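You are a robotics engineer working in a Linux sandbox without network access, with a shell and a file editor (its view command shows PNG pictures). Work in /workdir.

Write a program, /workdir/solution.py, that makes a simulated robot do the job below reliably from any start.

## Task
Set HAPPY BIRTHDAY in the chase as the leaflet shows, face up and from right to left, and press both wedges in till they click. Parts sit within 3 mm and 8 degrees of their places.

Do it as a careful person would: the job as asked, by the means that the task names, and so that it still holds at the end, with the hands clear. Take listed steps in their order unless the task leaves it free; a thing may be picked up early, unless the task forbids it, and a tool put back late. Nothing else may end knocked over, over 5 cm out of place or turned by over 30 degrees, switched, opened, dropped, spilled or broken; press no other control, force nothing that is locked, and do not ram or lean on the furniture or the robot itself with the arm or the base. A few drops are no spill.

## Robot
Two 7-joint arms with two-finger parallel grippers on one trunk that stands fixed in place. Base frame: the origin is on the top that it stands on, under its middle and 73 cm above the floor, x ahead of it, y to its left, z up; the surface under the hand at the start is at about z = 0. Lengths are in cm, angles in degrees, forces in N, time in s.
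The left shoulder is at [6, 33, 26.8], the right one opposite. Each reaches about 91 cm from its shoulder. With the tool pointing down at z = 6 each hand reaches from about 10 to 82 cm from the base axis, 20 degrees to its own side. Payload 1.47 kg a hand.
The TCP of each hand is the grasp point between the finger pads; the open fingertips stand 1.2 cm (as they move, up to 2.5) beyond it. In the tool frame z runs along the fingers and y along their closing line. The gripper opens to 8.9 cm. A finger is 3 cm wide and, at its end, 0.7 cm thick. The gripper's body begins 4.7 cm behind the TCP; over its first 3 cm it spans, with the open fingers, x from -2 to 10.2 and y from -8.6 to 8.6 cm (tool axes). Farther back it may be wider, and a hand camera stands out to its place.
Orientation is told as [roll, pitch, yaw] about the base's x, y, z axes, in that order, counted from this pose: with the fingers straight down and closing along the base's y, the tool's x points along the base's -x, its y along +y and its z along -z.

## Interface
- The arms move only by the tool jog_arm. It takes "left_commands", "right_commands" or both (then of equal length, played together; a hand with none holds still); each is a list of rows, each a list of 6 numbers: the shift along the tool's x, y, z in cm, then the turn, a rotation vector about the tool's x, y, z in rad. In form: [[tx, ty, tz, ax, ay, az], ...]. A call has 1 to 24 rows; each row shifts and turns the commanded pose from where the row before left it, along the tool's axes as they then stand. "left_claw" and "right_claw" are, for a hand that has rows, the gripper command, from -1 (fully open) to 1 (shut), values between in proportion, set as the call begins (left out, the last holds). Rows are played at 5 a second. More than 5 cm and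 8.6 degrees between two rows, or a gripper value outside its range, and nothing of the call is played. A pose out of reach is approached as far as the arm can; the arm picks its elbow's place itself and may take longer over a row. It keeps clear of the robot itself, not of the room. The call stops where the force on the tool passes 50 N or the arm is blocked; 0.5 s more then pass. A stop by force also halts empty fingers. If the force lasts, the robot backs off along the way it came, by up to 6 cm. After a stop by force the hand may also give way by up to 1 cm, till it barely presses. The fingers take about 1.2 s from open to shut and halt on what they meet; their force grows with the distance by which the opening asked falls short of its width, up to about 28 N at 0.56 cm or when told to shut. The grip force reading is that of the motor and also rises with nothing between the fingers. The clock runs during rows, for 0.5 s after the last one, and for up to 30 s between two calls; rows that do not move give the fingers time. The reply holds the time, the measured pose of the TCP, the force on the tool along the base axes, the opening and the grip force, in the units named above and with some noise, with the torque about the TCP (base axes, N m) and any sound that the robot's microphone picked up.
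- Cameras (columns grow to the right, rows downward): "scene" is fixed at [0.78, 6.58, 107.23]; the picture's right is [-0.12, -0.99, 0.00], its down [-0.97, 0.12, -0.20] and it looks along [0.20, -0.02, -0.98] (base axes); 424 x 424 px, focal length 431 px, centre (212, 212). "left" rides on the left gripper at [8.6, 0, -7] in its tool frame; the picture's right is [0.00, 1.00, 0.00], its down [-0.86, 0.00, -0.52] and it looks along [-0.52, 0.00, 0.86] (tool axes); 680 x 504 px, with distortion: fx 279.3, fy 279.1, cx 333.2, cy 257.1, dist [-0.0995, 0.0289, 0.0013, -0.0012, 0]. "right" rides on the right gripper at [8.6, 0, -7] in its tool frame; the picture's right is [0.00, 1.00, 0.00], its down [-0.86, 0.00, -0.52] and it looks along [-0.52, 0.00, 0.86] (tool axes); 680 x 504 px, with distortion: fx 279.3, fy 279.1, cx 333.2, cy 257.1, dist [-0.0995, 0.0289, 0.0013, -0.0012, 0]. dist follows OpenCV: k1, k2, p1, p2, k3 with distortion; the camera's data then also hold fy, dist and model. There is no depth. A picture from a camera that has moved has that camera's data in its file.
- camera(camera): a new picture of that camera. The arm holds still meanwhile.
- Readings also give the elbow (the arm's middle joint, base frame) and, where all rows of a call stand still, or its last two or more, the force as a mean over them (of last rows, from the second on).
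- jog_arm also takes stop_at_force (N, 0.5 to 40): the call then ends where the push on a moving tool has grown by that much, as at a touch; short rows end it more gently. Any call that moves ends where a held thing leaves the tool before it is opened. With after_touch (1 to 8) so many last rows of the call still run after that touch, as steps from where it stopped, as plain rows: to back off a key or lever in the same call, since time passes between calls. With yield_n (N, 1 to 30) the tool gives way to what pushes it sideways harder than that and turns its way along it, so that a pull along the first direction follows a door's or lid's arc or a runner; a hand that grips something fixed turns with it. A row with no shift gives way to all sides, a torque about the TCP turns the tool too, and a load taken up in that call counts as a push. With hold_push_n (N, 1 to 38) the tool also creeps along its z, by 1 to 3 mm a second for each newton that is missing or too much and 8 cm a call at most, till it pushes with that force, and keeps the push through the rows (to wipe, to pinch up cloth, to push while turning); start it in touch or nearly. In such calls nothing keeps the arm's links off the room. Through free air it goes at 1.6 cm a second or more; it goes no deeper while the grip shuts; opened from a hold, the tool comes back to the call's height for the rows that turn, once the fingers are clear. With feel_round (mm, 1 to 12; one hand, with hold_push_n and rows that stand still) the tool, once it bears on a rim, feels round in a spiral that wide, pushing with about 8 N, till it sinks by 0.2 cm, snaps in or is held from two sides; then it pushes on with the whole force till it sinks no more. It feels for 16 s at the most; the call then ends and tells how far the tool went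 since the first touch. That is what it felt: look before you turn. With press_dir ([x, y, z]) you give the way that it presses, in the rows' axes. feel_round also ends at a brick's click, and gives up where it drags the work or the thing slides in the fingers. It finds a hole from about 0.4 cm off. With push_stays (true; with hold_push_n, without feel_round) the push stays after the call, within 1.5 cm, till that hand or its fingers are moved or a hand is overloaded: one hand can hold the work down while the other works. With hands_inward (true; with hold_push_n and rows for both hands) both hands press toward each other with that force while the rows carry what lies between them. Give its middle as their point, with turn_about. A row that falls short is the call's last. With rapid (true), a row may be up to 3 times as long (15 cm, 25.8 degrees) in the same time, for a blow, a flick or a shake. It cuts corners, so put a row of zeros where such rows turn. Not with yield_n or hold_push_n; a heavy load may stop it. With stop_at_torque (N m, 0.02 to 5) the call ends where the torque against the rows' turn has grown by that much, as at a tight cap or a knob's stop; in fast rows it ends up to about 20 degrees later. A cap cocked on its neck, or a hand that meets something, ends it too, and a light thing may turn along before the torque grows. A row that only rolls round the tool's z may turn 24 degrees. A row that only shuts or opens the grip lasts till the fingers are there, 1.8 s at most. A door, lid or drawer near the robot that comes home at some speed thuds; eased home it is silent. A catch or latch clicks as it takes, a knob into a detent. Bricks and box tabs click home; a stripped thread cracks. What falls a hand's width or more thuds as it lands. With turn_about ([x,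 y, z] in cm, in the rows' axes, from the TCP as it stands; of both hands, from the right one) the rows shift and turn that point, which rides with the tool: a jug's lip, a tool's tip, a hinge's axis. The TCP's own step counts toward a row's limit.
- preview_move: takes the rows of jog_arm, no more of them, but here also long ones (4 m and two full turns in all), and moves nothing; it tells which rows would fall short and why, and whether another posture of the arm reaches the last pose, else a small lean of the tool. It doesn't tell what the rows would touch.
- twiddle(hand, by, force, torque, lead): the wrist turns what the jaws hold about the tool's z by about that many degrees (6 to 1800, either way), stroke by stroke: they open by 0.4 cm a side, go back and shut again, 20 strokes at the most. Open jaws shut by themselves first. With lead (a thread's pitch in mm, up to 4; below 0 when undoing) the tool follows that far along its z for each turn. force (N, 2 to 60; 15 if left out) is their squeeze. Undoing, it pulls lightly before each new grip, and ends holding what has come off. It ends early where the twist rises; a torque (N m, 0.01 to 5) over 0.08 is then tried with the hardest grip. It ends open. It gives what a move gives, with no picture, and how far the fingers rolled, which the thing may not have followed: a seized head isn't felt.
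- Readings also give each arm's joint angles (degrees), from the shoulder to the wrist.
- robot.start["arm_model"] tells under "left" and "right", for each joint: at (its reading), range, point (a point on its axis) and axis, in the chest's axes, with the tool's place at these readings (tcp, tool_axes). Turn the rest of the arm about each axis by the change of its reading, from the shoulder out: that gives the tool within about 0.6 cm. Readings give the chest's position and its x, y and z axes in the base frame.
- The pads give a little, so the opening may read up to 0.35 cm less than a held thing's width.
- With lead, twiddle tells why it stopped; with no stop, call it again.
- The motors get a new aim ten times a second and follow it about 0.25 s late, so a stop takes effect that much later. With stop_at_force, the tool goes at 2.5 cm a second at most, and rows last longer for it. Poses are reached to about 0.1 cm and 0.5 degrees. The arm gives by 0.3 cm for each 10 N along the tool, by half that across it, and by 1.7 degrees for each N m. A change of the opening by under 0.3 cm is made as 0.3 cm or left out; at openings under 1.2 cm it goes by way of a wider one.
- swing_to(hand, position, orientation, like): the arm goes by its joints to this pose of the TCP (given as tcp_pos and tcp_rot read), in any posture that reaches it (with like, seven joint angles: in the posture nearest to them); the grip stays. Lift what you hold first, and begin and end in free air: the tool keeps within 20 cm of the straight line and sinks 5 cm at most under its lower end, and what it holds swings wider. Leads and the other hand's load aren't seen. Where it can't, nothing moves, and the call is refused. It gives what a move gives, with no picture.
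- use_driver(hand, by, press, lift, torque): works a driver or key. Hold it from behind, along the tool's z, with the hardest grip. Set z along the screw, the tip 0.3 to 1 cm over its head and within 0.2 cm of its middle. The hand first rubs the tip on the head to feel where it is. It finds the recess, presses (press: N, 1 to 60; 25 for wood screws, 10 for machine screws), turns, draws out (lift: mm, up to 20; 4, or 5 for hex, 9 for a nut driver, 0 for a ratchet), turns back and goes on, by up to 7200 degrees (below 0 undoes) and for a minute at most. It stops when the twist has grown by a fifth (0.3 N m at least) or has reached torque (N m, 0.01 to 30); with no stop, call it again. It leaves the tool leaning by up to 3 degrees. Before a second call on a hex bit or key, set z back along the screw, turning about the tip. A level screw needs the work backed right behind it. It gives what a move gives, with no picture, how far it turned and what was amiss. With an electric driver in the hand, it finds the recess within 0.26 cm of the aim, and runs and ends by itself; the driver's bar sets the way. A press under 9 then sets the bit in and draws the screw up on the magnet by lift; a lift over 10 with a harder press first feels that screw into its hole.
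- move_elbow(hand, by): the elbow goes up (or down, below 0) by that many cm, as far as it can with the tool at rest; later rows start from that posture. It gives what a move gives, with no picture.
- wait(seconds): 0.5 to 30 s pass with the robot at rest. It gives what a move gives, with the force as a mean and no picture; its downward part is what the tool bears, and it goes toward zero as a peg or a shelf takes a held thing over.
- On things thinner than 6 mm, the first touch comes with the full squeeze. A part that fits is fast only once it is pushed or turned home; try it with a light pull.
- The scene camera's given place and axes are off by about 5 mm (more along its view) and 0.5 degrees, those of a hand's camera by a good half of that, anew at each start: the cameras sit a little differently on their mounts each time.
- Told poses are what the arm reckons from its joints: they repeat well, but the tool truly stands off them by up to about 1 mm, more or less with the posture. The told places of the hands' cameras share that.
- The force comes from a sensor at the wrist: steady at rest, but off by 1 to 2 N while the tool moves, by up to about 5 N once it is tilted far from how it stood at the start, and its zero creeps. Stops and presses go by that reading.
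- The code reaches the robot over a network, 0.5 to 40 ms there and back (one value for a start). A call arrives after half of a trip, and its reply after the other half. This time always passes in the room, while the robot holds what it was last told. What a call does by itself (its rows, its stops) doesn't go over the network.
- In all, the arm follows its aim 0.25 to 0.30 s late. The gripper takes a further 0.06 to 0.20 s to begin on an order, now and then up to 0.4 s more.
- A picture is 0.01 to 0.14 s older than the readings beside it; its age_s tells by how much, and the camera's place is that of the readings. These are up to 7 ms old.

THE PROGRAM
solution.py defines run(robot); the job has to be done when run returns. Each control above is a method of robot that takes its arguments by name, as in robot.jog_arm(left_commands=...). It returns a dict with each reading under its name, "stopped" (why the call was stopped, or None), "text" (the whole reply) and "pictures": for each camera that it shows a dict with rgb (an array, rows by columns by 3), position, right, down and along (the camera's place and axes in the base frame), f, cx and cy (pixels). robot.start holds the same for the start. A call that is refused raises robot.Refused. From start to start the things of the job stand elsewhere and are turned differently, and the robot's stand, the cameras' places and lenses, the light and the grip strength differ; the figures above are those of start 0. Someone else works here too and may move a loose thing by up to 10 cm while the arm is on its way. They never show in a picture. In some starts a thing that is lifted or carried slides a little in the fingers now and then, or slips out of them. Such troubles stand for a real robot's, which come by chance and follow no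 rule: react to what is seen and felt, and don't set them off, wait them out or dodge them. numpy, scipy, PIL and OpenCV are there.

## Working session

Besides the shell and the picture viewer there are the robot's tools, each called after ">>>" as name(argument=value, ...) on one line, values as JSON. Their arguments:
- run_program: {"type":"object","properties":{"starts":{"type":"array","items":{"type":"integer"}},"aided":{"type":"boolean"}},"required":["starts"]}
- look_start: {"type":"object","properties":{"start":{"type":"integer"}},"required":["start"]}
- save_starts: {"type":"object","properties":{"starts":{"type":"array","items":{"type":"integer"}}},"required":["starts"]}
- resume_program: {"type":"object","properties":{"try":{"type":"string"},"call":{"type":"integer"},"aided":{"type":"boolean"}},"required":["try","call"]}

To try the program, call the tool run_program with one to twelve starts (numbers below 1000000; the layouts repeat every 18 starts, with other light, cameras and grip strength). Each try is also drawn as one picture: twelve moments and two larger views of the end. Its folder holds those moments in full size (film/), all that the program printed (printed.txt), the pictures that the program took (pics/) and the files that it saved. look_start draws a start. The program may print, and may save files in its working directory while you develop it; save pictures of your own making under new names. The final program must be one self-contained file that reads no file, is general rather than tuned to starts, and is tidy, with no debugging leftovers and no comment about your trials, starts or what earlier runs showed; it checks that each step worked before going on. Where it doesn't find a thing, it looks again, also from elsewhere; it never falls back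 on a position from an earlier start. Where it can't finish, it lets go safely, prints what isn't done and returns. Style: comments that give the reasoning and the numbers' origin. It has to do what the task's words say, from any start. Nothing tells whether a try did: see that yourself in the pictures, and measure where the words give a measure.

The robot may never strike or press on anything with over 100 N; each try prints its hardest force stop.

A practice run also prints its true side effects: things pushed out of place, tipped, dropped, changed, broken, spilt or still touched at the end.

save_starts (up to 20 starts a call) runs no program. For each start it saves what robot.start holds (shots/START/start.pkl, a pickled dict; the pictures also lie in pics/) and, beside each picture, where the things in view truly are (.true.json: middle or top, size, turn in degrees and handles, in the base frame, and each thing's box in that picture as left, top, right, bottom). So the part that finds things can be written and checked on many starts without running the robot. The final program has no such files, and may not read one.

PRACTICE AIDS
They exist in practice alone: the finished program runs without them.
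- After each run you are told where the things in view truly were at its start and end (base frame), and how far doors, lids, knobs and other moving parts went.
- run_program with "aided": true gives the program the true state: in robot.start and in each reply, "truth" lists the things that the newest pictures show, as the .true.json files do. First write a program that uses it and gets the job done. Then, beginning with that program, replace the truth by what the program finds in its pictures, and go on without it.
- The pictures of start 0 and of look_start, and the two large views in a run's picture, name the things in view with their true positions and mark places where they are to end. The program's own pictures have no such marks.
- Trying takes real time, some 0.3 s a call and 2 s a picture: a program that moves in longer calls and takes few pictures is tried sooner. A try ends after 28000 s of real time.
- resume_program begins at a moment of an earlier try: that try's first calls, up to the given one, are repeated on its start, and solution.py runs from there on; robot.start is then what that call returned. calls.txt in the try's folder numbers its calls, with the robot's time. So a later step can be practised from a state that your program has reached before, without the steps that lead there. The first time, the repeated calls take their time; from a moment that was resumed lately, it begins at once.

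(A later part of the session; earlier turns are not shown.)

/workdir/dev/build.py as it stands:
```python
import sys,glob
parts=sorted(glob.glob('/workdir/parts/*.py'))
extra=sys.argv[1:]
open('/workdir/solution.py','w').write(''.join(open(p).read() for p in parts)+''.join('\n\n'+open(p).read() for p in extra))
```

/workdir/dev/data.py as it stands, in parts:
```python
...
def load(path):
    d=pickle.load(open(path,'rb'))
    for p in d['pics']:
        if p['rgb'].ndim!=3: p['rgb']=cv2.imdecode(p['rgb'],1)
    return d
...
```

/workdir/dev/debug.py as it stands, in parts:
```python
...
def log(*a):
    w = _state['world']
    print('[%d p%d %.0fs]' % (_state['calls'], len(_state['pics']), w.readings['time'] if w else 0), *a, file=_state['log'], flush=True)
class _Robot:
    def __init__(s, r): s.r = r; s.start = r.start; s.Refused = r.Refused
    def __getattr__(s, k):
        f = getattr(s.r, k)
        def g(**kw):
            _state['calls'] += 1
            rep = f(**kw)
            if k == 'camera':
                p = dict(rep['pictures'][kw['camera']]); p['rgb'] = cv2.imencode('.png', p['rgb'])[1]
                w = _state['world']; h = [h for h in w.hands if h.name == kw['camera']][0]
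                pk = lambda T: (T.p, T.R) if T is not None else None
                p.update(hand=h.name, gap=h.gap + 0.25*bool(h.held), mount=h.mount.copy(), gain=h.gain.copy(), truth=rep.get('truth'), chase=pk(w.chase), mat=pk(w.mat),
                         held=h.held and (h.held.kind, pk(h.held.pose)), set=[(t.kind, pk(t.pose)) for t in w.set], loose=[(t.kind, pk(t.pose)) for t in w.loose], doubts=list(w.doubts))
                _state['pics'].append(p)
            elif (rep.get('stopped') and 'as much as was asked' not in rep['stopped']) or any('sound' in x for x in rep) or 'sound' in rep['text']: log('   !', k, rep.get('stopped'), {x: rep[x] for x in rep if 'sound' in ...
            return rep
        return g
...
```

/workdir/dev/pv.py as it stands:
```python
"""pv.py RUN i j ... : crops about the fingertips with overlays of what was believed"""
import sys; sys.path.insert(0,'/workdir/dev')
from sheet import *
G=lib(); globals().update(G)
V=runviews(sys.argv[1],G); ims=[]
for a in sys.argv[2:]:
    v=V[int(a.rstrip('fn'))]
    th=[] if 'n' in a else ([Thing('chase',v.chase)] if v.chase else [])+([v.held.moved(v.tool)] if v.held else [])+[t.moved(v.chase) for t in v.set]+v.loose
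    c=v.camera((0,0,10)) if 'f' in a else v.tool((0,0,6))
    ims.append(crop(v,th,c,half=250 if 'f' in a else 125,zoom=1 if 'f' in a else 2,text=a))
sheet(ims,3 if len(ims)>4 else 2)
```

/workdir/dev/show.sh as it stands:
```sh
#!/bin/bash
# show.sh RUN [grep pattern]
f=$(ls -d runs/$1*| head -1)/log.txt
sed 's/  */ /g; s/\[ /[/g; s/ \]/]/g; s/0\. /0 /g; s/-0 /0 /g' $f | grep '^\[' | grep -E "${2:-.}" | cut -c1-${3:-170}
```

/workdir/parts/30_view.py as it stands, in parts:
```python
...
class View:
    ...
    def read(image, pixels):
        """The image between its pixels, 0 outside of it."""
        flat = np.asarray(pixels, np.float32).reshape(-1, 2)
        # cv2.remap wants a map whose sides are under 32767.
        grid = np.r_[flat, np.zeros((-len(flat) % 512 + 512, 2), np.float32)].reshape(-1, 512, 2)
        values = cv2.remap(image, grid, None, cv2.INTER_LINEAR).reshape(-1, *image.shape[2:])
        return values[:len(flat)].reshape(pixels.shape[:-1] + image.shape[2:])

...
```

```bash
cd /workdir; dev/show.sh 018_start0 . 170 | tail -90; tail -30 runs/018_start0/log.txt | grep -v '^\[' | head -30; cat runs/018_start0/printed.txt
```

```text
[50 p22 82s] [('bar', 0.65), ('wedge', 0.72), ('wedge', 0.71), ('star', 0.75), ('B', 0.73), ('A', 0.77), ('P', 0.68), ('R', 0.63), ('T', 0.79), ('Y', 0.77), ('I', 0.74), 
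[53 p23 89s] pick bar left True 0.78 [0.13 -0.12 0 0 0 0.46] [48.03 11.79 1.6] True 0.3
[57 p23 94s] gripped False 1.6 1.6
[60 p24 99s] held 0.65 0.79 [0.11 -0.04 -0.17 0 0.01 0.06]
[60 p24 99s] chase 0.75 [0.01 0.07 -0.01 0.01 0.01 0.45]
[62 p24 103s] feel [0 0 0.] False [0.07 -0.05 -0.07] F [0.53 -0.07 -0.3]
[65 p25 106s] chase 0.72 [0 0.01 -0.02 0 0.03 0.05]
[65 p25 106s] sits 0.74 False [-0.02 -0.01 -0.02 -0.01 0.35 0.09]
[79 p30 135s] pick wedge left True 0.67 [0 -0.02 -0.01 0.46 0 0.] [31.74 17.44 1.6] True 3.2
[83 p30 139s] gripped False 2.48 2.5
[87 p31 146s] held 0.48 0.78 [-0.07 0.02 0.06 -0.01 8.64 0.]
[87 p31 146s] chase 0.71 [0.01 0.05 -0.01 -0.03 0 0.02]
[89 p31 150s] feel [-0.35 0.35 0.34] True [-0.36 0.31 1.02] F [-0.15 -0.24 0.9]
[91 p31 154s] feel [-0.35 -0.35 1.1] True [-0.35 -0.16 1.19] F [0.05 1.04 0.1]
[92 p31 155s] feel [0 -0.11 1.1] False [0 -0.15 1.05] F [0.1 0.02 0.2]
[93 p31 157s] feel [0 -0.11 0.05] False [0.06 -0.02 0.24] F [1.82 0.14 5.1]
[96 p32 160s] chase 0.7 [0.01 -0.02 -0.05 -0.02 0.1 -0.09]
[96 p32 160s] sits 0.86 False [0.24 0.03 0.01 0.05 0.11 -0.14]
[101 p33 169s] press [0 0.02 0.1] [0 -0.2 0.6] stopped in row 14 (left hand): the force on the tool changed by as much as was asked; the commanded pose now lies on the ro
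[102 p33 169s] press [0.01 0.01 0.1] [-0.1 0.1 2.4] None
[103 p33 170s] press [0.03 -0.05 0.1] [-2. 1.3 7.1] None
[104 p33 171s] press [0.01 -0.03 0.1] [-1.6 0.9 8.4] None
[105 p33 172s] press [0.02 -0.07 0.09] [-3. 2.1 13.] None
[106 p33 172s] press [0.03 -0.08 0.09] [-3.7 2.6 15.3] None
[107 p33 173s] press [0.07 -0.12 0.07] [-5.3 3.6 19.8] None
[108 p33 174s] press [0.08 -0.12 0.07] [-6.3 3.4 22.] None
[109 p33 175s] press [0.02 -0.09 -0.03] [-7.9 5.1 24.4] None
[110 p33 175s] press [0.03 -0.1 -0.04] [-10.3 6.7 28.6] None
[111 p33 176s] press [0.04 -0.12 -0.04] [-10 7.7 32.3] None
[112 p33 177s] press [0.04 -0.14 -0.04] [-10.7 8.6 34.8] None
[113 p33 178s] press [0.04 -0.14 -0.02] [-12.4 8.1 38.6] None
[113 p33 178s] time: 177.5
[128 p39 204s] pick wedge left True 0.72 [0 -0.02 0.03 0.32 0.03 0.] [36.05 15.73 1.6] True 2.9
[132 p39 208s] gripped False 2.52 2.5
[137 p40 215s] held 0.53 0.67 [0 0.02 -0.01 0.03 2.94 -0.]
[137 p40 215s] chase 0.69 [-0.03 0.03 -0.03 -0.02 0.07 0.04]
[139 p40 218s] feel [-0.35 -0.35 0.05] True [-0.34 -0.35 0.87] F [0.1 -0.39 0.8]
[141 p40 222s] feel [-0.35 0.35 1.1] True [-0.37 0.14 1.09] F [0.26 -1.89 -0.1]
[142 p40 223s] feel [0 0.09 1.1] False [-0.02 0.14 1.09] F [0.12 -1.31 0.]
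[143 p40 225s] feel [0 0.09 0.05] False [-0.05 0.12 0.1] F [-0.08 -0.95 1.2]
[146 p41 228s] chase 0.76 [0.01 0 -0.06 -0.03 0.11 -0.03]
[146 p41 228s] sits 0.8 False [0.24 0.06 -0.01 -0.08 0.09 -1.12]
[151 p42 236s] press [0.02 0 -0.] [-0.3 -0.4 0.3] stopped in row 14 (left hand): the force on the tool changed by as much as was asked; the commanded pose now lies on the
[152 p42 236s] press [0.04 -0.03 -0.01] [-0.7 -0.4 2.3] None
[153 p42 237s] press [0.04 -0.04 -0.01] [-2.8 1.7 7.7] None
[154 p42 238s] press [0.06 -0.1 -0.04] [-3.2 2. 9.6] None
[155 p42 239s] press [0.09 -0.09 -0.04] [-3.5 2.1 13.4] None
[156 p42 239s] press [0.09 -0.09 -0.04] [-4.3 3.1 16.] None
[157 p42 240s] press [0.09 -0.1 -0.05] [-6. 5. 21.1] None
[158 p42 241s] press [0.09 -0.11 -0.05] [-6.8 5.6 23.5] None
[159 p42 242s] press [0.09 -0.13 -0.04] [-8.7 7.1 28.6] None
[160 p42 242s] press [0.1 -0.15 -0.04] [-9.5 8. 31.] None
[161 p42 243s] press [0.1 -0.17 -0.03] [-10.9 9.4 35.8] None
[162 p42 244s] press [0.11 -0.2 -0.03] [-11.8 10.4 38.5] None
[162 p42 244s] time: 243.8
[165 p43 247s] end
left_tcp_pos: [30.42, 7.6, 7.82]
left_tcp_rot: [-0.1, 0.0, 166.2]
left_ft_force: [-11.8, 10.4, 38.5]
left_moment: [0.42, 0.26, 0.0]
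left_finger_gap: 0.0
left_grip_force: 22.4
left_joint angles: [44.9, -6.3, 1.3, 152.1, 0.1, 34.2, 32.3]
left_elbow: [7.4, 31.51, 56.49]
right_tcp_pos: [28.0, -29.69, 47.99]
right_tcp_rot: [-0.2, 20.0, 179.9]
right_ft_force: [-0.1, 0.8, -0.3]
right_moment: [-0.13, -0.06, -0.04]
right_finger_gap: 0.0
right_grip_force: 22.9
right_joint angles: [13.4, -55.9, 0.1, 121.8, -4.4, 94.5, 12.4]
right_elbow: [-14.69, -37.91, 47.58]
left joints allow a turn about the tool's z of: [210.0, -140.0]
chest position: [-0.01, -0.0, 26.8]
chest axes: [[1.0, 0.0, 0.0004], [0.0, 1.0, 0.0001], [-0.0004, -0.0001, 1.0]]
```

View /workdir/runs/018_start0/film.png

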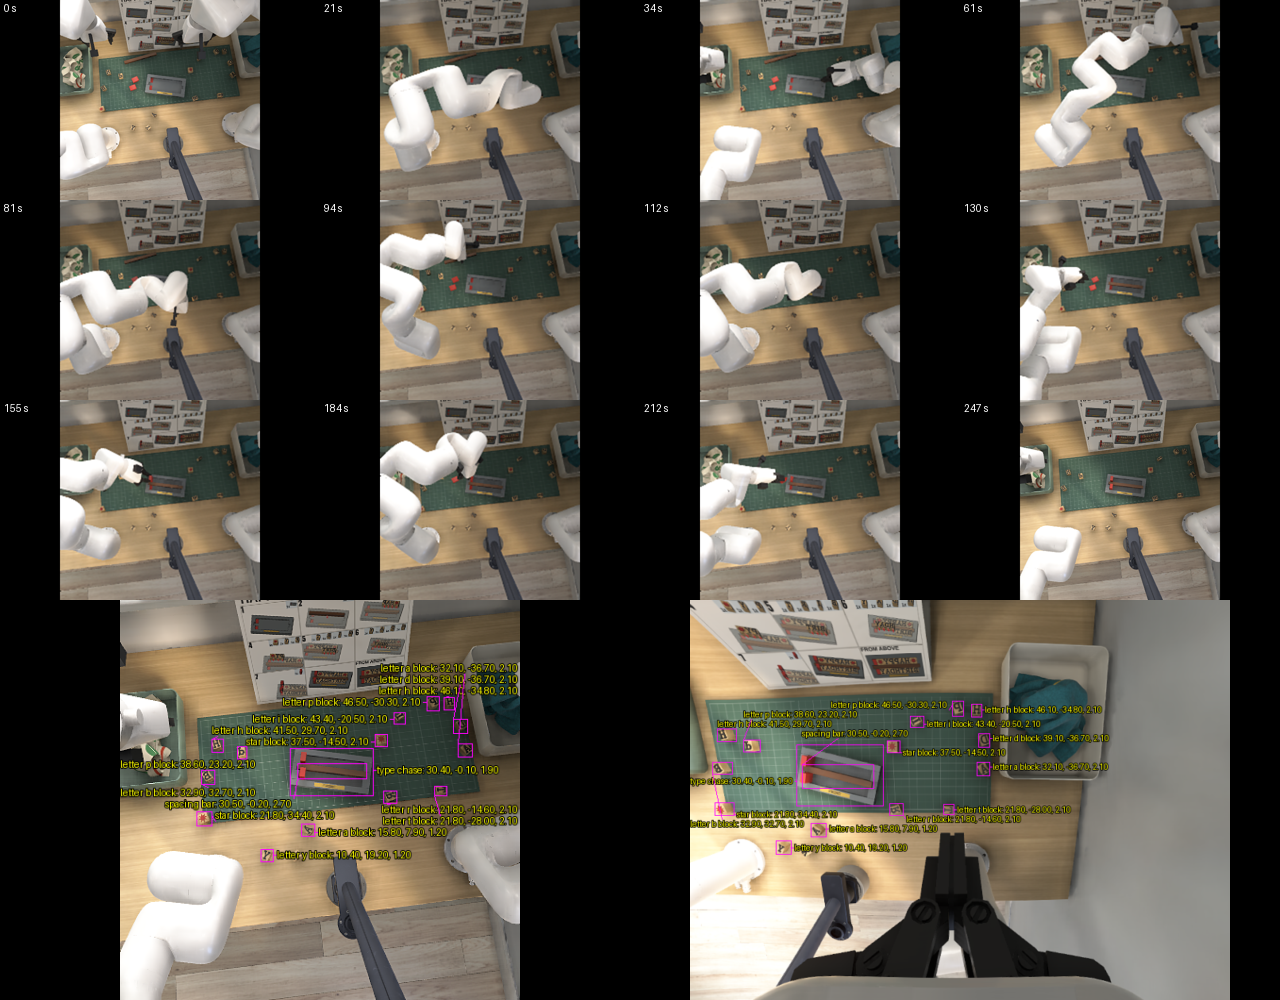

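```bash
cd /workdir && python3 dev/pv.py 018_start0 29 30 31n 39 40n 42n && python3 dev/build.py dev/debug.py
```

```text
(no output)
```

View /workdir/tmp/a.png

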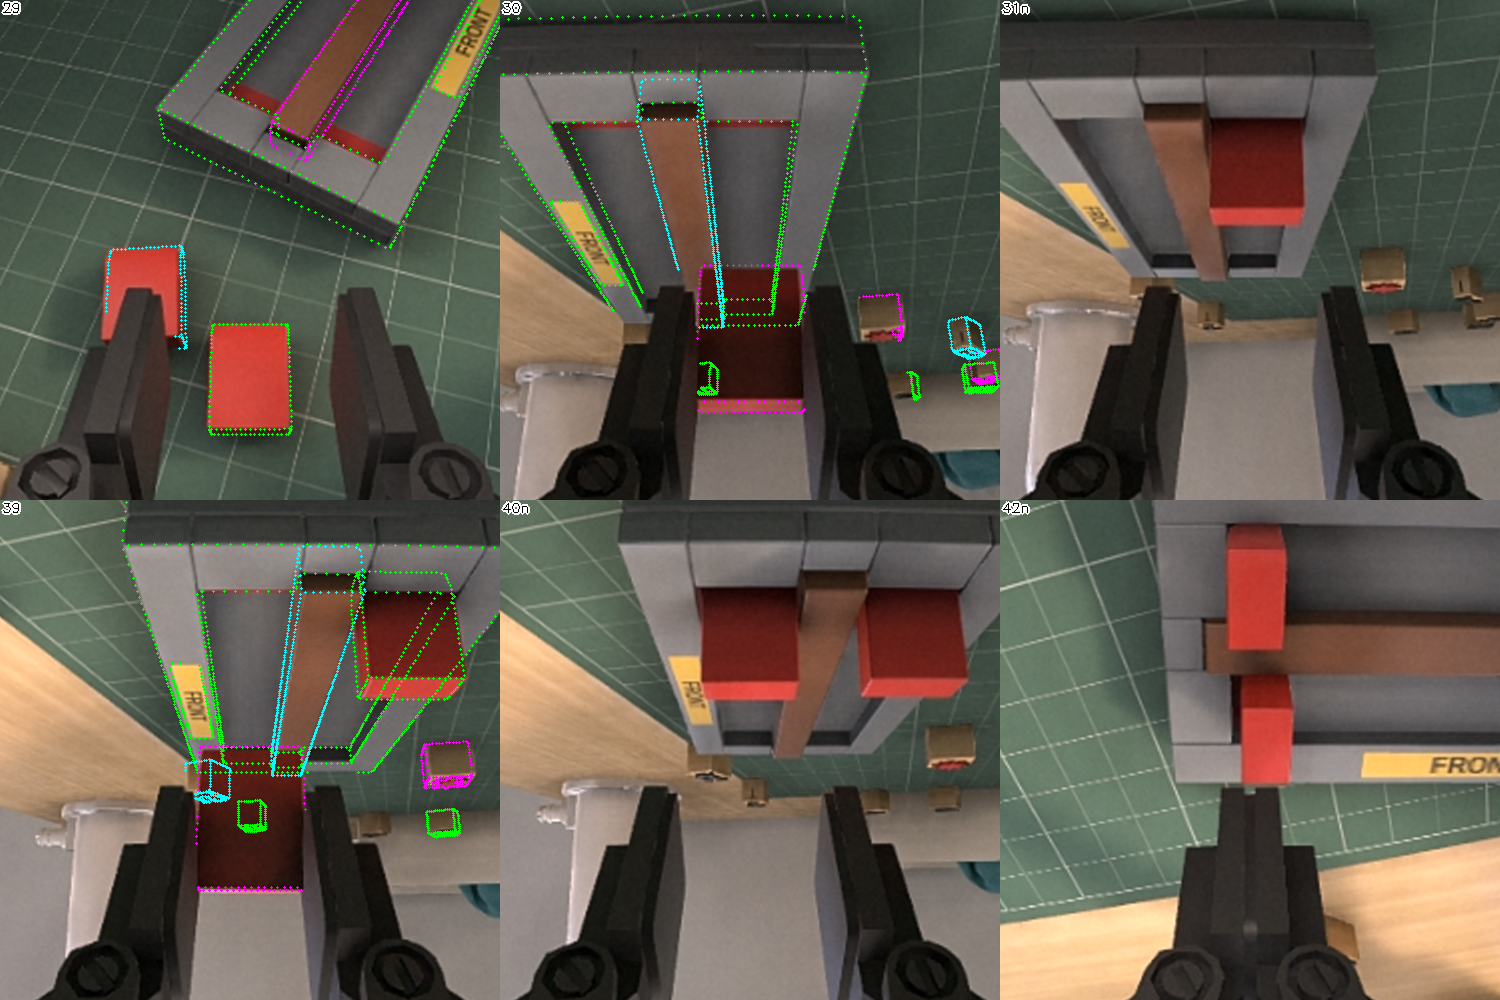

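```bash
cd /workdir && ls runs/018_start0; sed -n 104,112p runs/018_start0/calls.txt | cut -c1-250; grep -il -E 'click|heard|thud' runs/*/*.txt | head; python3 - <<'E'
p='dev/debug.py'; s=open(p).read()
a=s.index("            elif (rep.get('stopped')"); b=s.index("            return rep")
s=s[:a]+'''            else:
                new = {x: rep[x] for x in rep if x not in _USUAL and not x.startswith(('left', 'right'))} if k != 'preview_move' else {}
                if new or (rep.get('stopped') and 'as much as was asked' not in rep['stopped']): log('   !', k, rep.get('stopped'), new)
'''+s[b:]
s=s.replace("class _Robot:","_USUAL = {'time', 'stopped', 'text', 'pictures', 'truth', 'chest position', 'chest axes'}\nclass _Robot:")
open(p,'w').write(s)
E
python3 dev/build.py dev/debug.py
```

```text
calls.txt
film
film.png
log.txt
pics
pics.pkl
printed.txt
solution.py
104 170.9 s jog_arm
105 171.6 s jog_arm
106 172.4 s jog_arm
107 173.1 s jog_arm
108 173.8 s jog_arm
109 174.6 s jog_arm
110 175.3 s jog_arm
111 176.0 s jog_arm
112 176.8 s jog_arm
```

>>> run_program(starts=[16,3])

```text
start 16: the program ran to its end; ended at 692 s after 436 calls; force stops 0; side effects: none; picture: runs/019_start16/film.png
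truly, at the start (base frame, cm): type chase middle [24.5, 3.0, 1.9], turned -90.0 degrees; spacing bar middle [36.0, 3.0, 1.6], turned -90.0 degrees; star block middle [41.5, 1.6, 2.1], turned -61.0 degrees; letter h block middle [29.0, 29.9, 2.1], turned -137.0 degrees; letter a block middle [11.3, 12.9, 1.2], turned -81.0 degrees; letter p block middle [33.4, 34.3, 2.1], turned 31.0 degrees; letter p block middle [38.0, -32.5, 2.1], turned 175.0 degrees; star block middle [16.6, 26.4, 2.1], turned -155.0 degrees; letter b block middle [43.6, 27.9, 2.1], turned 84.0 degrees; letter i block middle [30.1, -18.8, 2.1], turned -105.0 degrees; letter r block middle [19.0, -23.3, 2.1], turned -44.0 degrees; letter t block middle [7.9, -20.2, 1.2], turned -110.0 degrees; letter h block middle [26.7, -32.7, 2.1], turned 85.0 degrees; letter d block middle [27.9, -28.0, 2.1], turned -158.0 degrees; letter a block middle [38.5, -26.9, 2.1], turned 155.0 degrees; letter y block middle [23.4, 19.2, 2.1], turned 89.0 degrees
truly, at the end (base frame, cm): type chase middle [24.5, 3.0, 1.9], turned -90.0 degrees; spacing bar middle [24.6, 2.9, 2.7], turned 90.0 degrees; star block middle [26.7, -4.1, 3.2], turned 90.0 degrees; letter h block middle [26.7, -1.8, 3.2], turned -90.0 degrees; letter a block middle [22.5, 7.3, 3.2], turned -90.0 degrees; letter p block middle [26.7, 2.2, 3.2], turned -90.0 degrees; letter p block middle [26.7, 4.3, 3.2], turned -90.0 degrees; letter y block middle [37.8, 0.2, 2.1], turned 0.0 degrees; star block middle [26.7, 8.6, 3.2], turned -90.0 degrees; letter b block middle [22.4, -4.4, 3.2], turned -90.0 degrees; letter i block middle [22.3, -2.8, 3.2], turned -90.0 degrees; letter r block middle [22.4, -1.1, 3.2], turned -90.0 degrees; letter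 t block middle [22.3, 0.9, 3.2], turned -90.0 degrees; letter h block middle [22.4, 3.1, 3.2], turned -91.0 degrees; letter d block middle [22.4, 5.2, 3.2], turned -91.0 degrees; letter a block middle [26.7, 0.2, 3.2], turned -90.0 degrees
Trying again: the right arm has no way there
Trying again: the right arm has no way there
Trying again: the right arm finds no clear way
Trying again: the right arm finds no clear way
Trying again: the left arm finds no clear way
Trying again: the left arm finds no clear way
Trying again: neither hand can take the Y
Trying again: neither hand can take the Y
Trying again: neither hand can take the Y
Trying again: neither hand can take the Y
Trying again: neither hand can take the Y
Trying again: neither hand can take the Y
Trying again: neither hand can take the Y
Trying again: neither hand can take the Y
Trying again: neither hand can take the Y
Trying again: neither hand can take the Y
Trying again: neither hand can take the Y
Trying again: neither hand can take the Y
Trying again: neither hand can take the Y
Trying again: neither hand can take the Y
Trying again: neither hand can take the Y
Trying again: neither hand can take the Y
Trying again: neither hand can take the Y
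Trying again: neither hand can take the Y
Trying again: neither hand can take the Y
ine 1917, in work
    self.fill(place)
    ~~~~~~~~~^^^^^^^
  File "solution.py", line 1890, in fill
    raise Trouble(f"the {place.kind} could not be set")
<run_path>.Trouble: the Y could not be set

start 3: the program ran to its end; ended at 771 s after 504 calls; force stops 0; side effects: none; picture: runs/019_start3/film.png
truly, at the start (base frame, cm): type chase middle [29.5, 3.0, 1.9], turned -90.0 degrees; spacing bar middle [45.6, 23.7, 1.6], turned 76.0 degrees; star block middle [42.8, 6.3, 2.1], turned -49.0 degrees; letter h block middle [32.0, 38.3, 2.1], turned -47.0 degrees; letter a block middle [12.6, 0.1, 1.2], turned 28.0 degrees; letter p block middle [41.1, 39.0, 2.1], turned -79.0 degrees; letter p block middle [45.0, -28.9, 2.1], turned -79.0 degrees; letter y block middle [21.0, 28.9, 2.1], turned -9.0 degrees; star block middle [22.8, 36.0, 2.1], turned -152.0 degrees; letter b block middle [34.3, 32.4, 2.1], turned -85.0 degrees; letter i block middle [45.9, -16.7, 2.1], turned -180.0 degrees; letter r block middle [21.0, -1.2, 2.1], turned 94.0 degrees; letter t block middle [23.3, -12.1, 2.1], turned 55.0 degrees; letter h block middle [45.5, -21.0, 2.1], turned 109.0 degrees; letter d block middle [43.8, -33.0, 2.1], turned 172.0 degrees; letter a block middle [33.6, -32.0, 2.1], turned -54.0 degrees
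truly, at the end (base frame, cm): type chase middle [29.5, 3.0, 1.9], turned -90.0 degrees; spacing bar middle [29.6, 2.9, 2.7], turned -90.0 degrees; star block middle [31.7, -4.1, 3.2], turned 90.0 degrees; letter h block middle [31.7, -1.8, 3.2], turned 90.0 degrees; letter a block middle [27.4, 6.9, 3.2], turned -90.0 degrees; letter p block middle [31.7, 4.2, 3.2], turned -90.0 degrees; letter p block middle [31.7, 2.2, 3.2], turned -90.0 degrees; letter y block middle [27.4, 8.9, 3.2], turned -90.0 degrees; star block middle [31.7, 8.6, 3.2], turned -90.0 degrees; letter b block middle [27.4, -4.4, 3.2], turned -90.0 degrees; letter i block middle [27.4, -2.8, 3.2], turned -90.0 degrees; letter r block middle [27.4, -1.1, 3.2], turned -90.0 degrees; letter t block middle [27.3, 0.9, 3.2], turned -90.0 degrees; letter h block middle [27.3, 2.9, 3.2], turned -90.0 degrees; letter d block middle [27.4, 4.9, 3.2], turned -90.0 degrees; letter a block middle [31.7, 0.2, 3.2], turned -90.0 degrees
```

```bash
cd /workdir; dev/show.sh 019_start3 . 150 | tail -62; dev/show.sh 019_start16 'Y|TROUBLE|put' 150 | tail -32 | head -14
```

```text
[391 p71 607s] chase 0.79 [0.02 0.01 0 0.01 0 -0.]
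[391 p71 607s] sits 0.77 0.83 [-0.05 0.08 -0.01 -0.07 -0.36 0.11]
[405 p76 634s] pick wedge left True 0.67 [0 -0.07 -0.04 -0.46 -0.01 -0.] [41.56 11.54 1.6] True 2.4
[409 p76 638s] gripped False 2.5 2.5
[413 p77 646s] held 0.69 0.69 [0.02 -0.04 0.07 0.01 0.06 0.]
[413 p77 646s] chase 0.77 [0.06 0.06 -0.01 -0.01 0.01 -0.06]
[415 p77 647s] ! jog_arm stopped in row 11 (left hand): the force on the tool changed by as much as was asked; the commanded pose now lies on the row'
[415 p77 649s] feel [-0.41 0.35 0.05] True [-0.41 0.38 0.89] F [0.9 0.7 1.3]
[417 p77 653s] feel [-0.41 -0.35 1.1] False [-0.39 -0.23 1.1] F [0.31 2.9 0.6]
[418 p77 654s] feel [-0.06 -0.3 1.1] False [-0.09 -0.22 1.07] F [-0.09 3.4 0.6]
[419 p77 654s] ! jog_arm stopped in row 7 (left hand): the force on the tool changed by as much as was asked; the commanded pose now lies on the row's
[419 p77 656s] feel [-0.06 -0.3 0.05] True [-0.12 -0.17 0.26] F [0.02 4.1 0.4]
[422 p78 659s] chase 0.78 [0.01 -0.03 -0.01 -0.02 0.04 -0.07]
[422 p78 659s] sits 0.77 False [0.2 0.01 0.01 -0.19 -0.01 -0.54]
[427 p79 663s] ! jog_arm stopped in row 14 (left hand): the force on the tool changed by as much as was asked; the commanded pose now lies on the row'
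[427 p79 666s] press [0.03 0 0.13] [0.1 -0.8 0.7] stopped in row 14 (left hand): the force on the tool changed by as much as was asked; the commanded 
[428 p79 667s] press [0.06 -0.03 0.13] [0.4 -0.9 2.8] None
[429 p79 668s] press [0.08 -0.04 0.12] [-1. -0.8 7.3] None
[430 p79 668s] press [0.11 -0.04 0.11] [-1.9 -0.4 9.5] None
[431 p79 669s] press [0.14 -0.09 0.1] [-3.6 0.7 14.3] None
[432 p79 670s] press [0.13 -0.11 0.12] [-4.4 1.6 16.7] None
[433 p79 671s] press [0.13 -0.14 0.1] [-5.4 1.4 20.7] None
[434 p79 671s] press [0.17 -0.19 0.09] [-6. 1.6 22.8] None
[435 p79 672s] press [0.18 -0.21 0.08] [-6.5 1.2 24.7] None
[436 p79 673s] press [0.18 -0.29 0.05] [-8.2 1.5 29.1] None
[437 p79 674s] press [0.18 -0.34 0.05] [-9.5 2.9 32.6] None
[438 p79 674s] press [0.17 -0.35 0.05] [-10.6 3.4 36.9] None
[439 p79 675s] press [0.17 -0.36 0.05] [-11.5 4. 39.1] None
[439 p79 675s] time: 675.0
[453 p85 708s] pick wedge left True 0.76 [0 -0.02 0.01 -0.04 -0.01 -0.] [47.98 9.6 1.6] False 2.8
[457 p85 712s] gripped False 3.39 3.4
[460 p86 716s] held 0.55 0.55 [0.02 -0.03 0.02 0 -0.01 -0.29]
[461 p86 716s] ! jog_arm stopped in row 13 (left hand): the force on the tool changed by as much as was asked; the commanded pose now lies on the row'
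[461 p86 720s] put [0.01 0.02 0.07 -0.3 -0.31 0.01]
[467 p87 728s] pick wedge left True 0.77 [0 -0.07 -0.1 -0.32 0 -0.] [41.56 0.07 1.6] True 2.5
[471 p87 733s] gripped False 2.5 2.5
[476 p88 740s] held 0.66 0.66 [0.01 -0.03 0.03 0.02 0.01 0.]
[476 p88 740s] chase 0.75 [-0.04 0.03 -0.02 -0.02 0.03 0.09]
[478 p88 741s] ! jog_arm stopped in row 10 (left hand): the force on the tool changed by as much as was asked; the commanded pose now lies on the row'
[478 p88 744s] feel [-0.37 -0.35 0.05] True [-0.38 -0.31 0.87] F [0.2 0.4 1.5]
[480 p88 744s] ! jog_arm stopped in row 11 (left hand): the force on the tool changed by as much as was asked; the commanded pose now lies on the row'
[480 p88 747s] feel [-0.37 0.35 1.1] True [-0.38 0.1 1.07] F [1. 0 0.1]
[481 p88 748s] feel [-0.02 0.05 1.1] False [-0.1 0.06 1.06] F [0 0.9 0.7]
[482 p88 748s] ! jog_arm stopped in row 7 (left hand): the force on the tool changed by as much as was asked; the commanded pose now lies on the row's
[482 p88 751s] feel [-0.02 0.05 0.05] True [-0.11 -0.02 0.14] F [-0.1 0 1.7]
[485 p89 753s] chase 0.79 [0 0.02 -0.01 -0.02 0.01 -0.]
[485 p89 753s] sits 0.85 False [0.23 0.06 0.01 0.11 -0.02 -0.37]
[490 p90 757s] ! jog_arm stopped in row 13 (left hand): the force on the tool changed by as much as was asked; the commanded pose now lies on the row'
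[490 p90 760s] press [-0.02 -0.01 0.12] [0.3 -0.5 0.8] stopped in row 13 (left hand): the force on the tool changed by as much as was asked; the comma
[491 p90 761s] press [-0.01 -0.03 0.12] [0 -0.5 2.9] None
[492 p90 762s] press [0.05 -0.06 0.12] [-1.6 0.8 8.1] None
[493 p90 762s] press [0.05 -0.05 0.12] [-2. 0.7 10.1] None
[494 p90 763s] press [0.07 -0.08 0.11] [-3.5 1.6 15.] None
[495 p90 764s] press [0.09 -0.12 0.1] [-4. 2. 17.5] None
[496 p90 765s] press [0.11 -0.16 0.09] [-5. 1.9 21.6] None
[497 p90 766s] press [0.11 -0.23 0.08] [-6. 1.8 23.8] None
[498 p90 766s] press [0.11 -0.27 0.06] [-6.2 1.7 25.4] None
[499 p90 767s] press [0.13 -0.29 0.05] [-9.8 3.1 31.7] None
[500 p90 768s] press [0.13 -0.36 0.06] [-9.5 3.9 33.8] None
[501 p90 768s] press [0.13 -0.35 0.06] [-12. 4.2 38.6] None
[501 p90 768s] time: 768.5
[504 p91 771s] end
[154 p37 246s] put [-0.04 0.03 0.08 0.3 0.1 0.09]
[178 p41 283s] pick Y right True 0.85 [0.01 -0.12 0 0 0 -0.52] [23.34 19.19 1.97] True 0.4
[207 p44 322s] TROUBLE the right arm has no way there
[217 p44 329s] TROUBLE the right arm has no way there
[229 p46 353s] put [-0.07 -0.02 0.03 0.01 -0.21 -0.04]
[309 p58 485s] TROUBLE the right arm finds no clear way
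[309 p58 485s] TROUBLE the right arm finds no clear way
[325 p60 518s] put [-0.05 0.01 0.04 -0.09 0.23 -0.24]
[347 p63 549s] TROUBLE the left arm finds no clear way
[347 p63 549s] TROUBLE the left arm finds no clear way
[358 p65 578s] put [0.06 0.06 0 -0.1 -0.02 -0.04]
[422 p75 673s] pick Y right True 0.83 [0.1 -0.06 0 0 0 0.98] [19.06 39.06 1.97] False 1.8
[434 p76 689s] put [-0.05 0.1 0.02 0.11 0.09 -0.13]
[436 p76 692s] TROUBLE neither hand can take the Y
```

View /workdir/runs/019_start3/film.png

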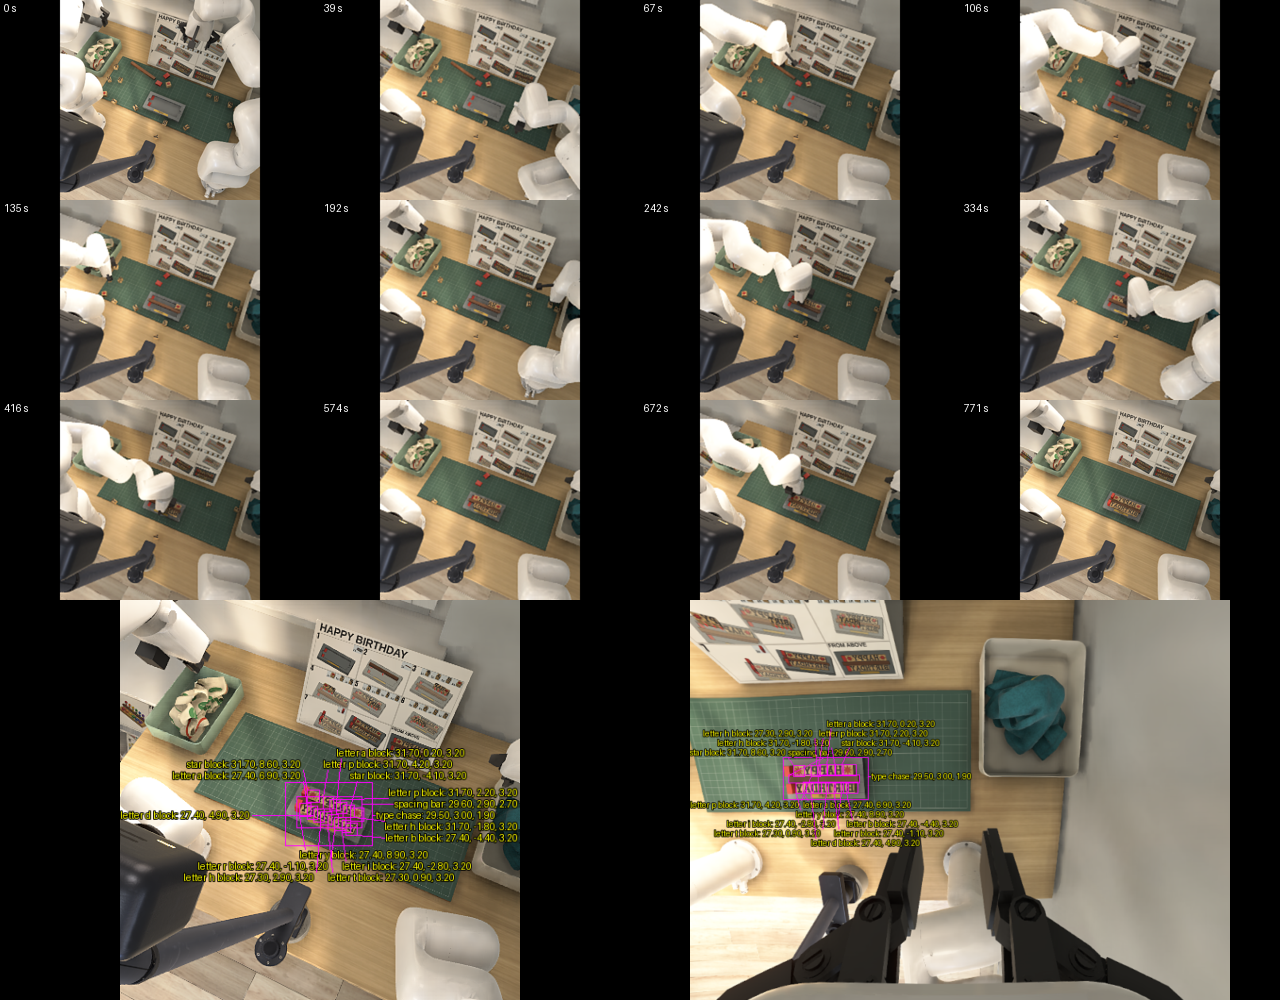

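```bash
cd /workdir && grep '!' runs/019_start3/log.txt | sed 's/.*{/{/' | sed 's/[-0-9.]\+/N/g' | sort | uniq -c; grep '!' runs/019_start3/log.txt | tail -3 | cut -c1-400; grep -n -i -E 'click|sound|thud' runs/019*/log.txt | head; python3 dev/pv.py 019_start3 78n 79n 89n 90n
```

```text
     33 {'stopped in row N (left hand)': "the force on the tool changed by as much as was asked; the commanded pose now lies on the row's line, as far along as the tool got"}
     20 {'stopped in row N (right hand)': "the force on the tool changed by as much as was asked; the commanded pose now lies on the row's line, as far along as the tool got"}
      1 {'the left tool went since the first touch': [N, N, N], 'stopped in row N (left hand)': 'it sank and bears again, or is held from two sides; the commanded pose is now the measured one'}
[480 p88 744s]    ! jog_arm stopped in row 11 (left hand): the force on the tool changed by as much as was asked; the commanded pose now lies on the row's line, as far along as the tool got {'stopped in row 11 (left hand)': "the force on the tool changed by as much as was asked; the commanded pose now lies on the row's line, as far along as the tool got"}
[482 p88 748s]    ! jog_arm stopped in row 7 (left hand): the force on the tool changed by as much as was asked; the commanded pose now lies on the row's line, as far along as the tool got {'stopped in row 7 (left hand)': "the force on the tool changed by as much as was asked; the commanded pose now lies on the row's line, as far along as the tool got"}
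[490 p90 757s]    ! jog_arm stopped in row 13 (left hand): the force on the tool changed by as much as was asked; the commanded pose now lies on the row's line, as far along as the tool got {'stopped in row 13 (left hand)': "the force on the tool changed by as much as was asked; the commanded pose now lies on the row's line, as far along as the tool got"}
```

View /workdir/tmp/a.png

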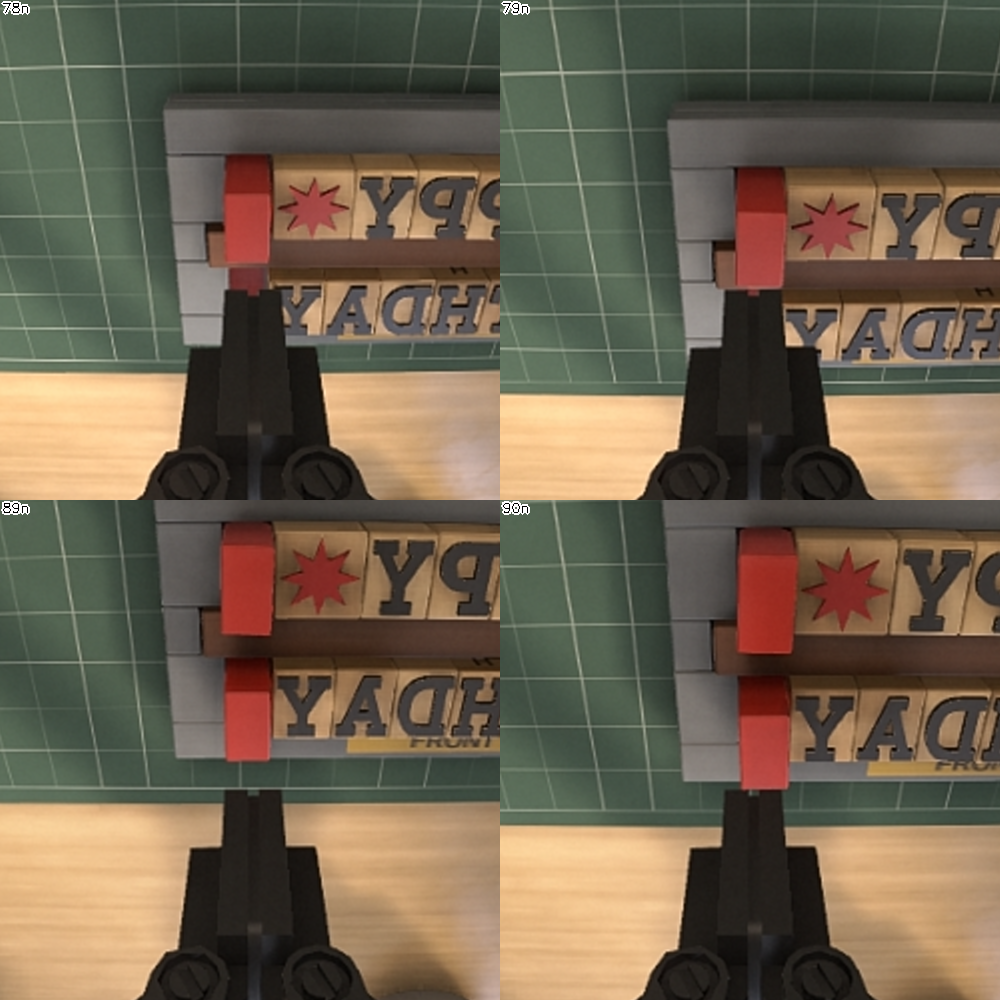

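```bash
cd /workdir && sed -n 423,429p runs/019_start3/calls.txt; cat > solution.py <<'E'
import numpy as np
def run(robot):
    f=open('log.txt','w')
    def show(tag,r):
        extra={k:v for k,v in r.items() if k not in ('text','pictures','time','stopped','chest position','chest axes') and not k.startswith(('left_','right_','left joints','right joints','stopped in'))}
        print(tag,r['time'],r['left_tcp_pos'],r['left_tcp_rot'],r['left_ft_force'],r['left_moment'],r['stopped'],extra,file=f,flush=True)
    Z=[0,0,0,0,0,0]
    show('start',robot.jog_arm(left_commands=[Z]))
    show('touch',robot.jog_arm(left_commands=[[0,0,.2,0,0,0]]*16,stop_at_force=3))
    for n in (8,14,20,26,32,38):
        try: show('push %d'%n,robot.jog_arm(left_commands=[Z]*8,hold_push_n=n,yield_n=2))
        except robot.Refused as e:
            print(e,file=f); show('push %d'%n,robot.jog_arm(left_commands=[Z]*8,hold_push_n=n))
    for k in range(4):
        r=robot.jog_arm(left_commands=[[0,0,.1,0,0,0]]); show('more',r)
    print(r['text'],file=f)
    show('up',robot.jog_arm(left_commands=[[0,0,-1,0,0,0]]*2))
    show('touch',robot.jog_arm(left_commands=[[0,0,.2,0,0,0]]*16,stop_at_force=3))
    show('up',robot.jog_arm(left_commands=[[0,0,-1,0,0,0]]*4))
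E
```

```text
423 660.2 s jog_arm
424 662.1 s swing_to
425 662.1 s camera
426 662.8 s jog_arm
427 666.2 s jog_arm
428 666.9 s jog_arm
429 667.6 s jog_arm
```

>>> resume_program(try="019_start3", call=425)

```text
start 3: the program ran to its end; ended at 686 s after 15 calls; force stops 0; side effects: none; picture: runs/020_start3/film.png
truly, at the start (base frame, cm): type chase middle [29.5, 3.0, 1.9], turned -90.0 degrees; spacing bar middle [45.6, 23.7, 1.6], turned 76.0 degrees; star block middle [42.8, 6.3, 2.1], turned -49.0 degrees; letter h block middle [32.0, 38.3, 2.1], turned -47.0 degrees; letter a block middle [12.6, 0.1, 1.2], turned 28.0 degrees; letter p block middle [41.1, 39.0, 2.1], turned -79.0 degrees; letter p block middle [45.0, -28.9, 2.1], turned -79.0 degrees; letter y block middle [21.0, 28.9, 2.1], turned -9.0 degrees; star block middle [22.8, 36.0, 2.1], turned -152.0 degrees; letter b block middle [34.3, 32.4, 2.1], turned -85.0 degrees; letter i block middle [45.9, -16.7, 2.1], turned -180.0 degrees; letter r block middle [21.0, -1.2, 2.1], turned 94.0 degrees; letter t block middle [23.3, -12.1, 2.1], turned 55.0 degrees; letter h block middle [45.5, -21.0, 2.1], turned 109.0 degrees; letter d block middle [43.8, -33.0, 2.1], turned 172.0 degrees; letter a block middle [33.6, -32.0, 2.1], turned -54.0 degrees
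truly, at the end (base frame, cm): type chase middle [29.5, 3.0, 1.9], turned -90.0 degrees; spacing bar middle [29.5, 2.9, 2.7], turned -90.0 degrees; star block middle [31.7, -4.1, 3.2], turned 90.0 degrees; letter h block middle [31.7, -1.8, 3.2], turned 90.0 degrees; letter a block middle [27.3, 6.9, 3.2], turned -90.0 degrees; letter p block middle [31.7, 4.2, 3.2], turned -90.0 degrees; letter p block middle [31.6, 2.2, 3.2], turned -90.0 degrees; letter y block middle [27.3, 8.9, 3.2], turned -90.0 degrees; star block middle [31.7, 8.5, 3.2], turned -90.0 degrees; letter b block middle [27.3, -4.4, 3.2], turned -90.0 degrees; letter i block middle [27.3, -2.8, 3.2], turned -90.0 degrees; letter r block middle [27.3, -1.1, 3.2], turned -90.0 degrees; letter t block middle [27.3, 0.9, 3.2], turned -90.0 degrees; letter h block middle [27.3, 2.9, 3.2], turned -90.0 degrees; letter d block middle [27.3, 4.9, 3.2], turned -90.0 degrees; letter a block middle [31.7, 0.2, 3.2], turned -90.0 degrees
```

```bash
cd /workdir; head -14 runs/020_start3/log.txt | cut -c1-330
```

```text
start 662.8 [31.76, 10.57, 12.79] [0.0, -0.2, -179.7] [0.1, -0.7, 0.2] [0.11, 0.02, 0.0] None {}
touch 666.6 [31.75, 10.58, 9.62] [0.0, -0.2, -179.7] [0.3, -0.7, 0.4] [0.12, 0.04, 0.0] None {}
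push 8 668.7 [31.81, 10.5, 7.98] [0.0, -0.2, -179.7] [-2.0, 0.9, 9.8] [0.16, 0.17, 0.01] None {}
push 14 670.8 [31.77, 10.53, 7.97] [0.2, 0.1, -179.7] [-1.1, 0.1, 13.1] [0.21, 0.14, 0.0] None {}
push 20 673.0 [31.78, 10.48, 7.96] [0.2, -0.1, -179.7] [-1.3, 1.1, 20.6] [0.21, 0.18, 0.0] None {}
push 26 675.1 [31.79, 10.49, 7.95] [-0.1, -0.2, -179.7] [-0.2, -0.2, 25.0] [0.17, 0.08, 0.0] None {}
push 32 677.2 [31.76, 10.51, 7.85] [-0.3, -0.1, -179.7] [-0.7, 1.5, 33.4] [0.16, 0.11, 0.01] None {'heard': 'snap'}
push 38 679.4 [31.75, 10.52, 7.84] [-0.1, 0.1, -179.7] [0.3, 1.0, 38.8] [0.15, 0.12, 0.0] None {}
more 680.1 [31.75, 10.52, 7.84] [-0.1, 0.1, -179.7] [0.4, 1.0, 38.8] [0.14, 0.14, 0.0] None {}
more 680.9 [31.75, 10.52, 7.84] [-0.1, 0.1, -179.7] [-0.6, 1.9, 41.2] [0.16, 0.17, 0.0] None {}
more 681.6 [31.75, 10.51, 7.84] [-0.1, 0.1, -179.7] [-1.5, 2.7, 43.9] [0.19, 0.19, 0.0] None {}
more 682.3 [31.75, 10.52, 7.84] [0.0, 0.1, -179.7] [-1.6, 1.4, 45.4] [0.19, 0.21, 0.01] None {}
time: 682.3
left_tcp_pos: [31.75, 10.52, 7.84]
```

```bash
cd /workdir
cat dev/t_plan.py; python3 - <<'E'
import pickle
d=pickle.load(open('runs/019_start16/pics.pkl','rb'))
p=d['pics'][-1]; print([(k,q[0].round(1)) for k,q in p['loose']],p['doubts'],p['mat'][0],p['held'] and p['held'][0])
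E
dev/show.sh 019_start16 . 150 | grep -v '!' | grep -A8 '\[422'
```

```text
import sys,time,json; sys.path.insert(0,'/workdir/dev')
from data import *
G=lib(); globals().update(G)
np.set_printoptions(precision=1,suppress=True,linewidth=200)
def sname(t): return t['name'].split()[1].upper() if 'letter' in t['name'] else {'spacing':'bar','locking':'wedge'}.get(t['name'].split()[0],t['name'].split()[0])
class Fake: pass
for n in map(int,sys.argv[1:]):
    r=Fake(); r.start=pickle.load(open(f'shots/{n}/start.pkl','rb')); w=World(r)
    views=[View(r.start['pictures'][h.name],h.gap,h.mount) for h in w.hands]; w.mat=find_mat(views,Pose((35,0,0)),35,[0])
    T={}
    for f in glob.glob(f'shots/{n}/pics/*.true.json'):
        d=json.load(open(f)); d=d if isinstance(d,list) else d.get('things',d)
        for t in d: T[(t['name'],tuple(t['centre']))]=t
    for t in T.values():
        k=sname(t); c=np.array(t['centre'])
        if k=='type': w.chase=flat_pose(c[0],c[1],2,t['yaw']); continue
        R=turn(EZ,t['yaw'])@(RESTS[1] if t['tilt']>60 else np.eye(3)); S=SHAPES[k]; p=Pose(c-R@(S.low+S.high)/2,R)
        p=p.shifted(EZ*(t['foot_top_z'][0]-p(S.corners)[:,2].min())); w.loose.append(Thing(k,p))
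    r.start=dict(r.start)
    for h in w.hands: r.start[h.name+'_joint angles']=h.waiting
    w.readings=r.start
    out=[]; t00=time.time()
    for slot in places():
        c=[t for t in w.loose if t.kind==slot.kind]
        if not c:
            if slot.kind!='wedge': w.set.append(slot); continue
            c=[Thing('wedge',Pose(w.mat((3,14,1.6)),RESTS[1]))]; w.loose+=c
        t=c[0]; s=slot.kind[0] if slot.kind!='bar' else 'bar'; at=t.centre
        for k in range(5):
            t0=time.time(); m=(lambda p:p.straight() or p.roundabout())(Planner(w,t,w.chase@slot.pose)); dt=time.time()-t0
            if not m: s+=' FAIL%s(%.0fs)'%(at[:2],dt); break
            s+=':%s%.1f'%(m.hand.name[0],m.cost)+('(%.0fs)'%dt if dt>2 else '')
            if m.final: break
            t.pose=m.goal
        out.append(s); w.loose.remove(t); w.set.append(slot)
    print(n,w.chase.p[:2],'%.0fs'%(time.time()-t00),' '.join(out),flush=True)
[('wedge', array([35.3, 18.1,  1.6])), ('wedge', array([33.2,  9.7,  1.6]))] [] [30.3  3.   0. ] Y
[422 p75 673s] pick Y right True 0.83 [0.1 -0.06 0 0 0 0.98] [19.06 39.06 1.97] False 1.8
[426 p75 677s] gripped False 1.99 2.0
[433 p76 685s] held 0.68 0.68 [0.02 -0.09 0.01 0.21 0 0.01]
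[434 p76 689s] put [-0.05 0.1 0.02 0.11 0.09 -0.13]
[436 p76 692s] TROUBLE neither hand can take the Y
[436 p76 692s] TROUBLE neither hand can take the Y
[436 p76 692s] TROUBLE neither hand can take the Y
[436 p76 692s] TROUBLE neither hand can take the Y
[436 p76 692s] TROUBLE neither hand can take the Y
```

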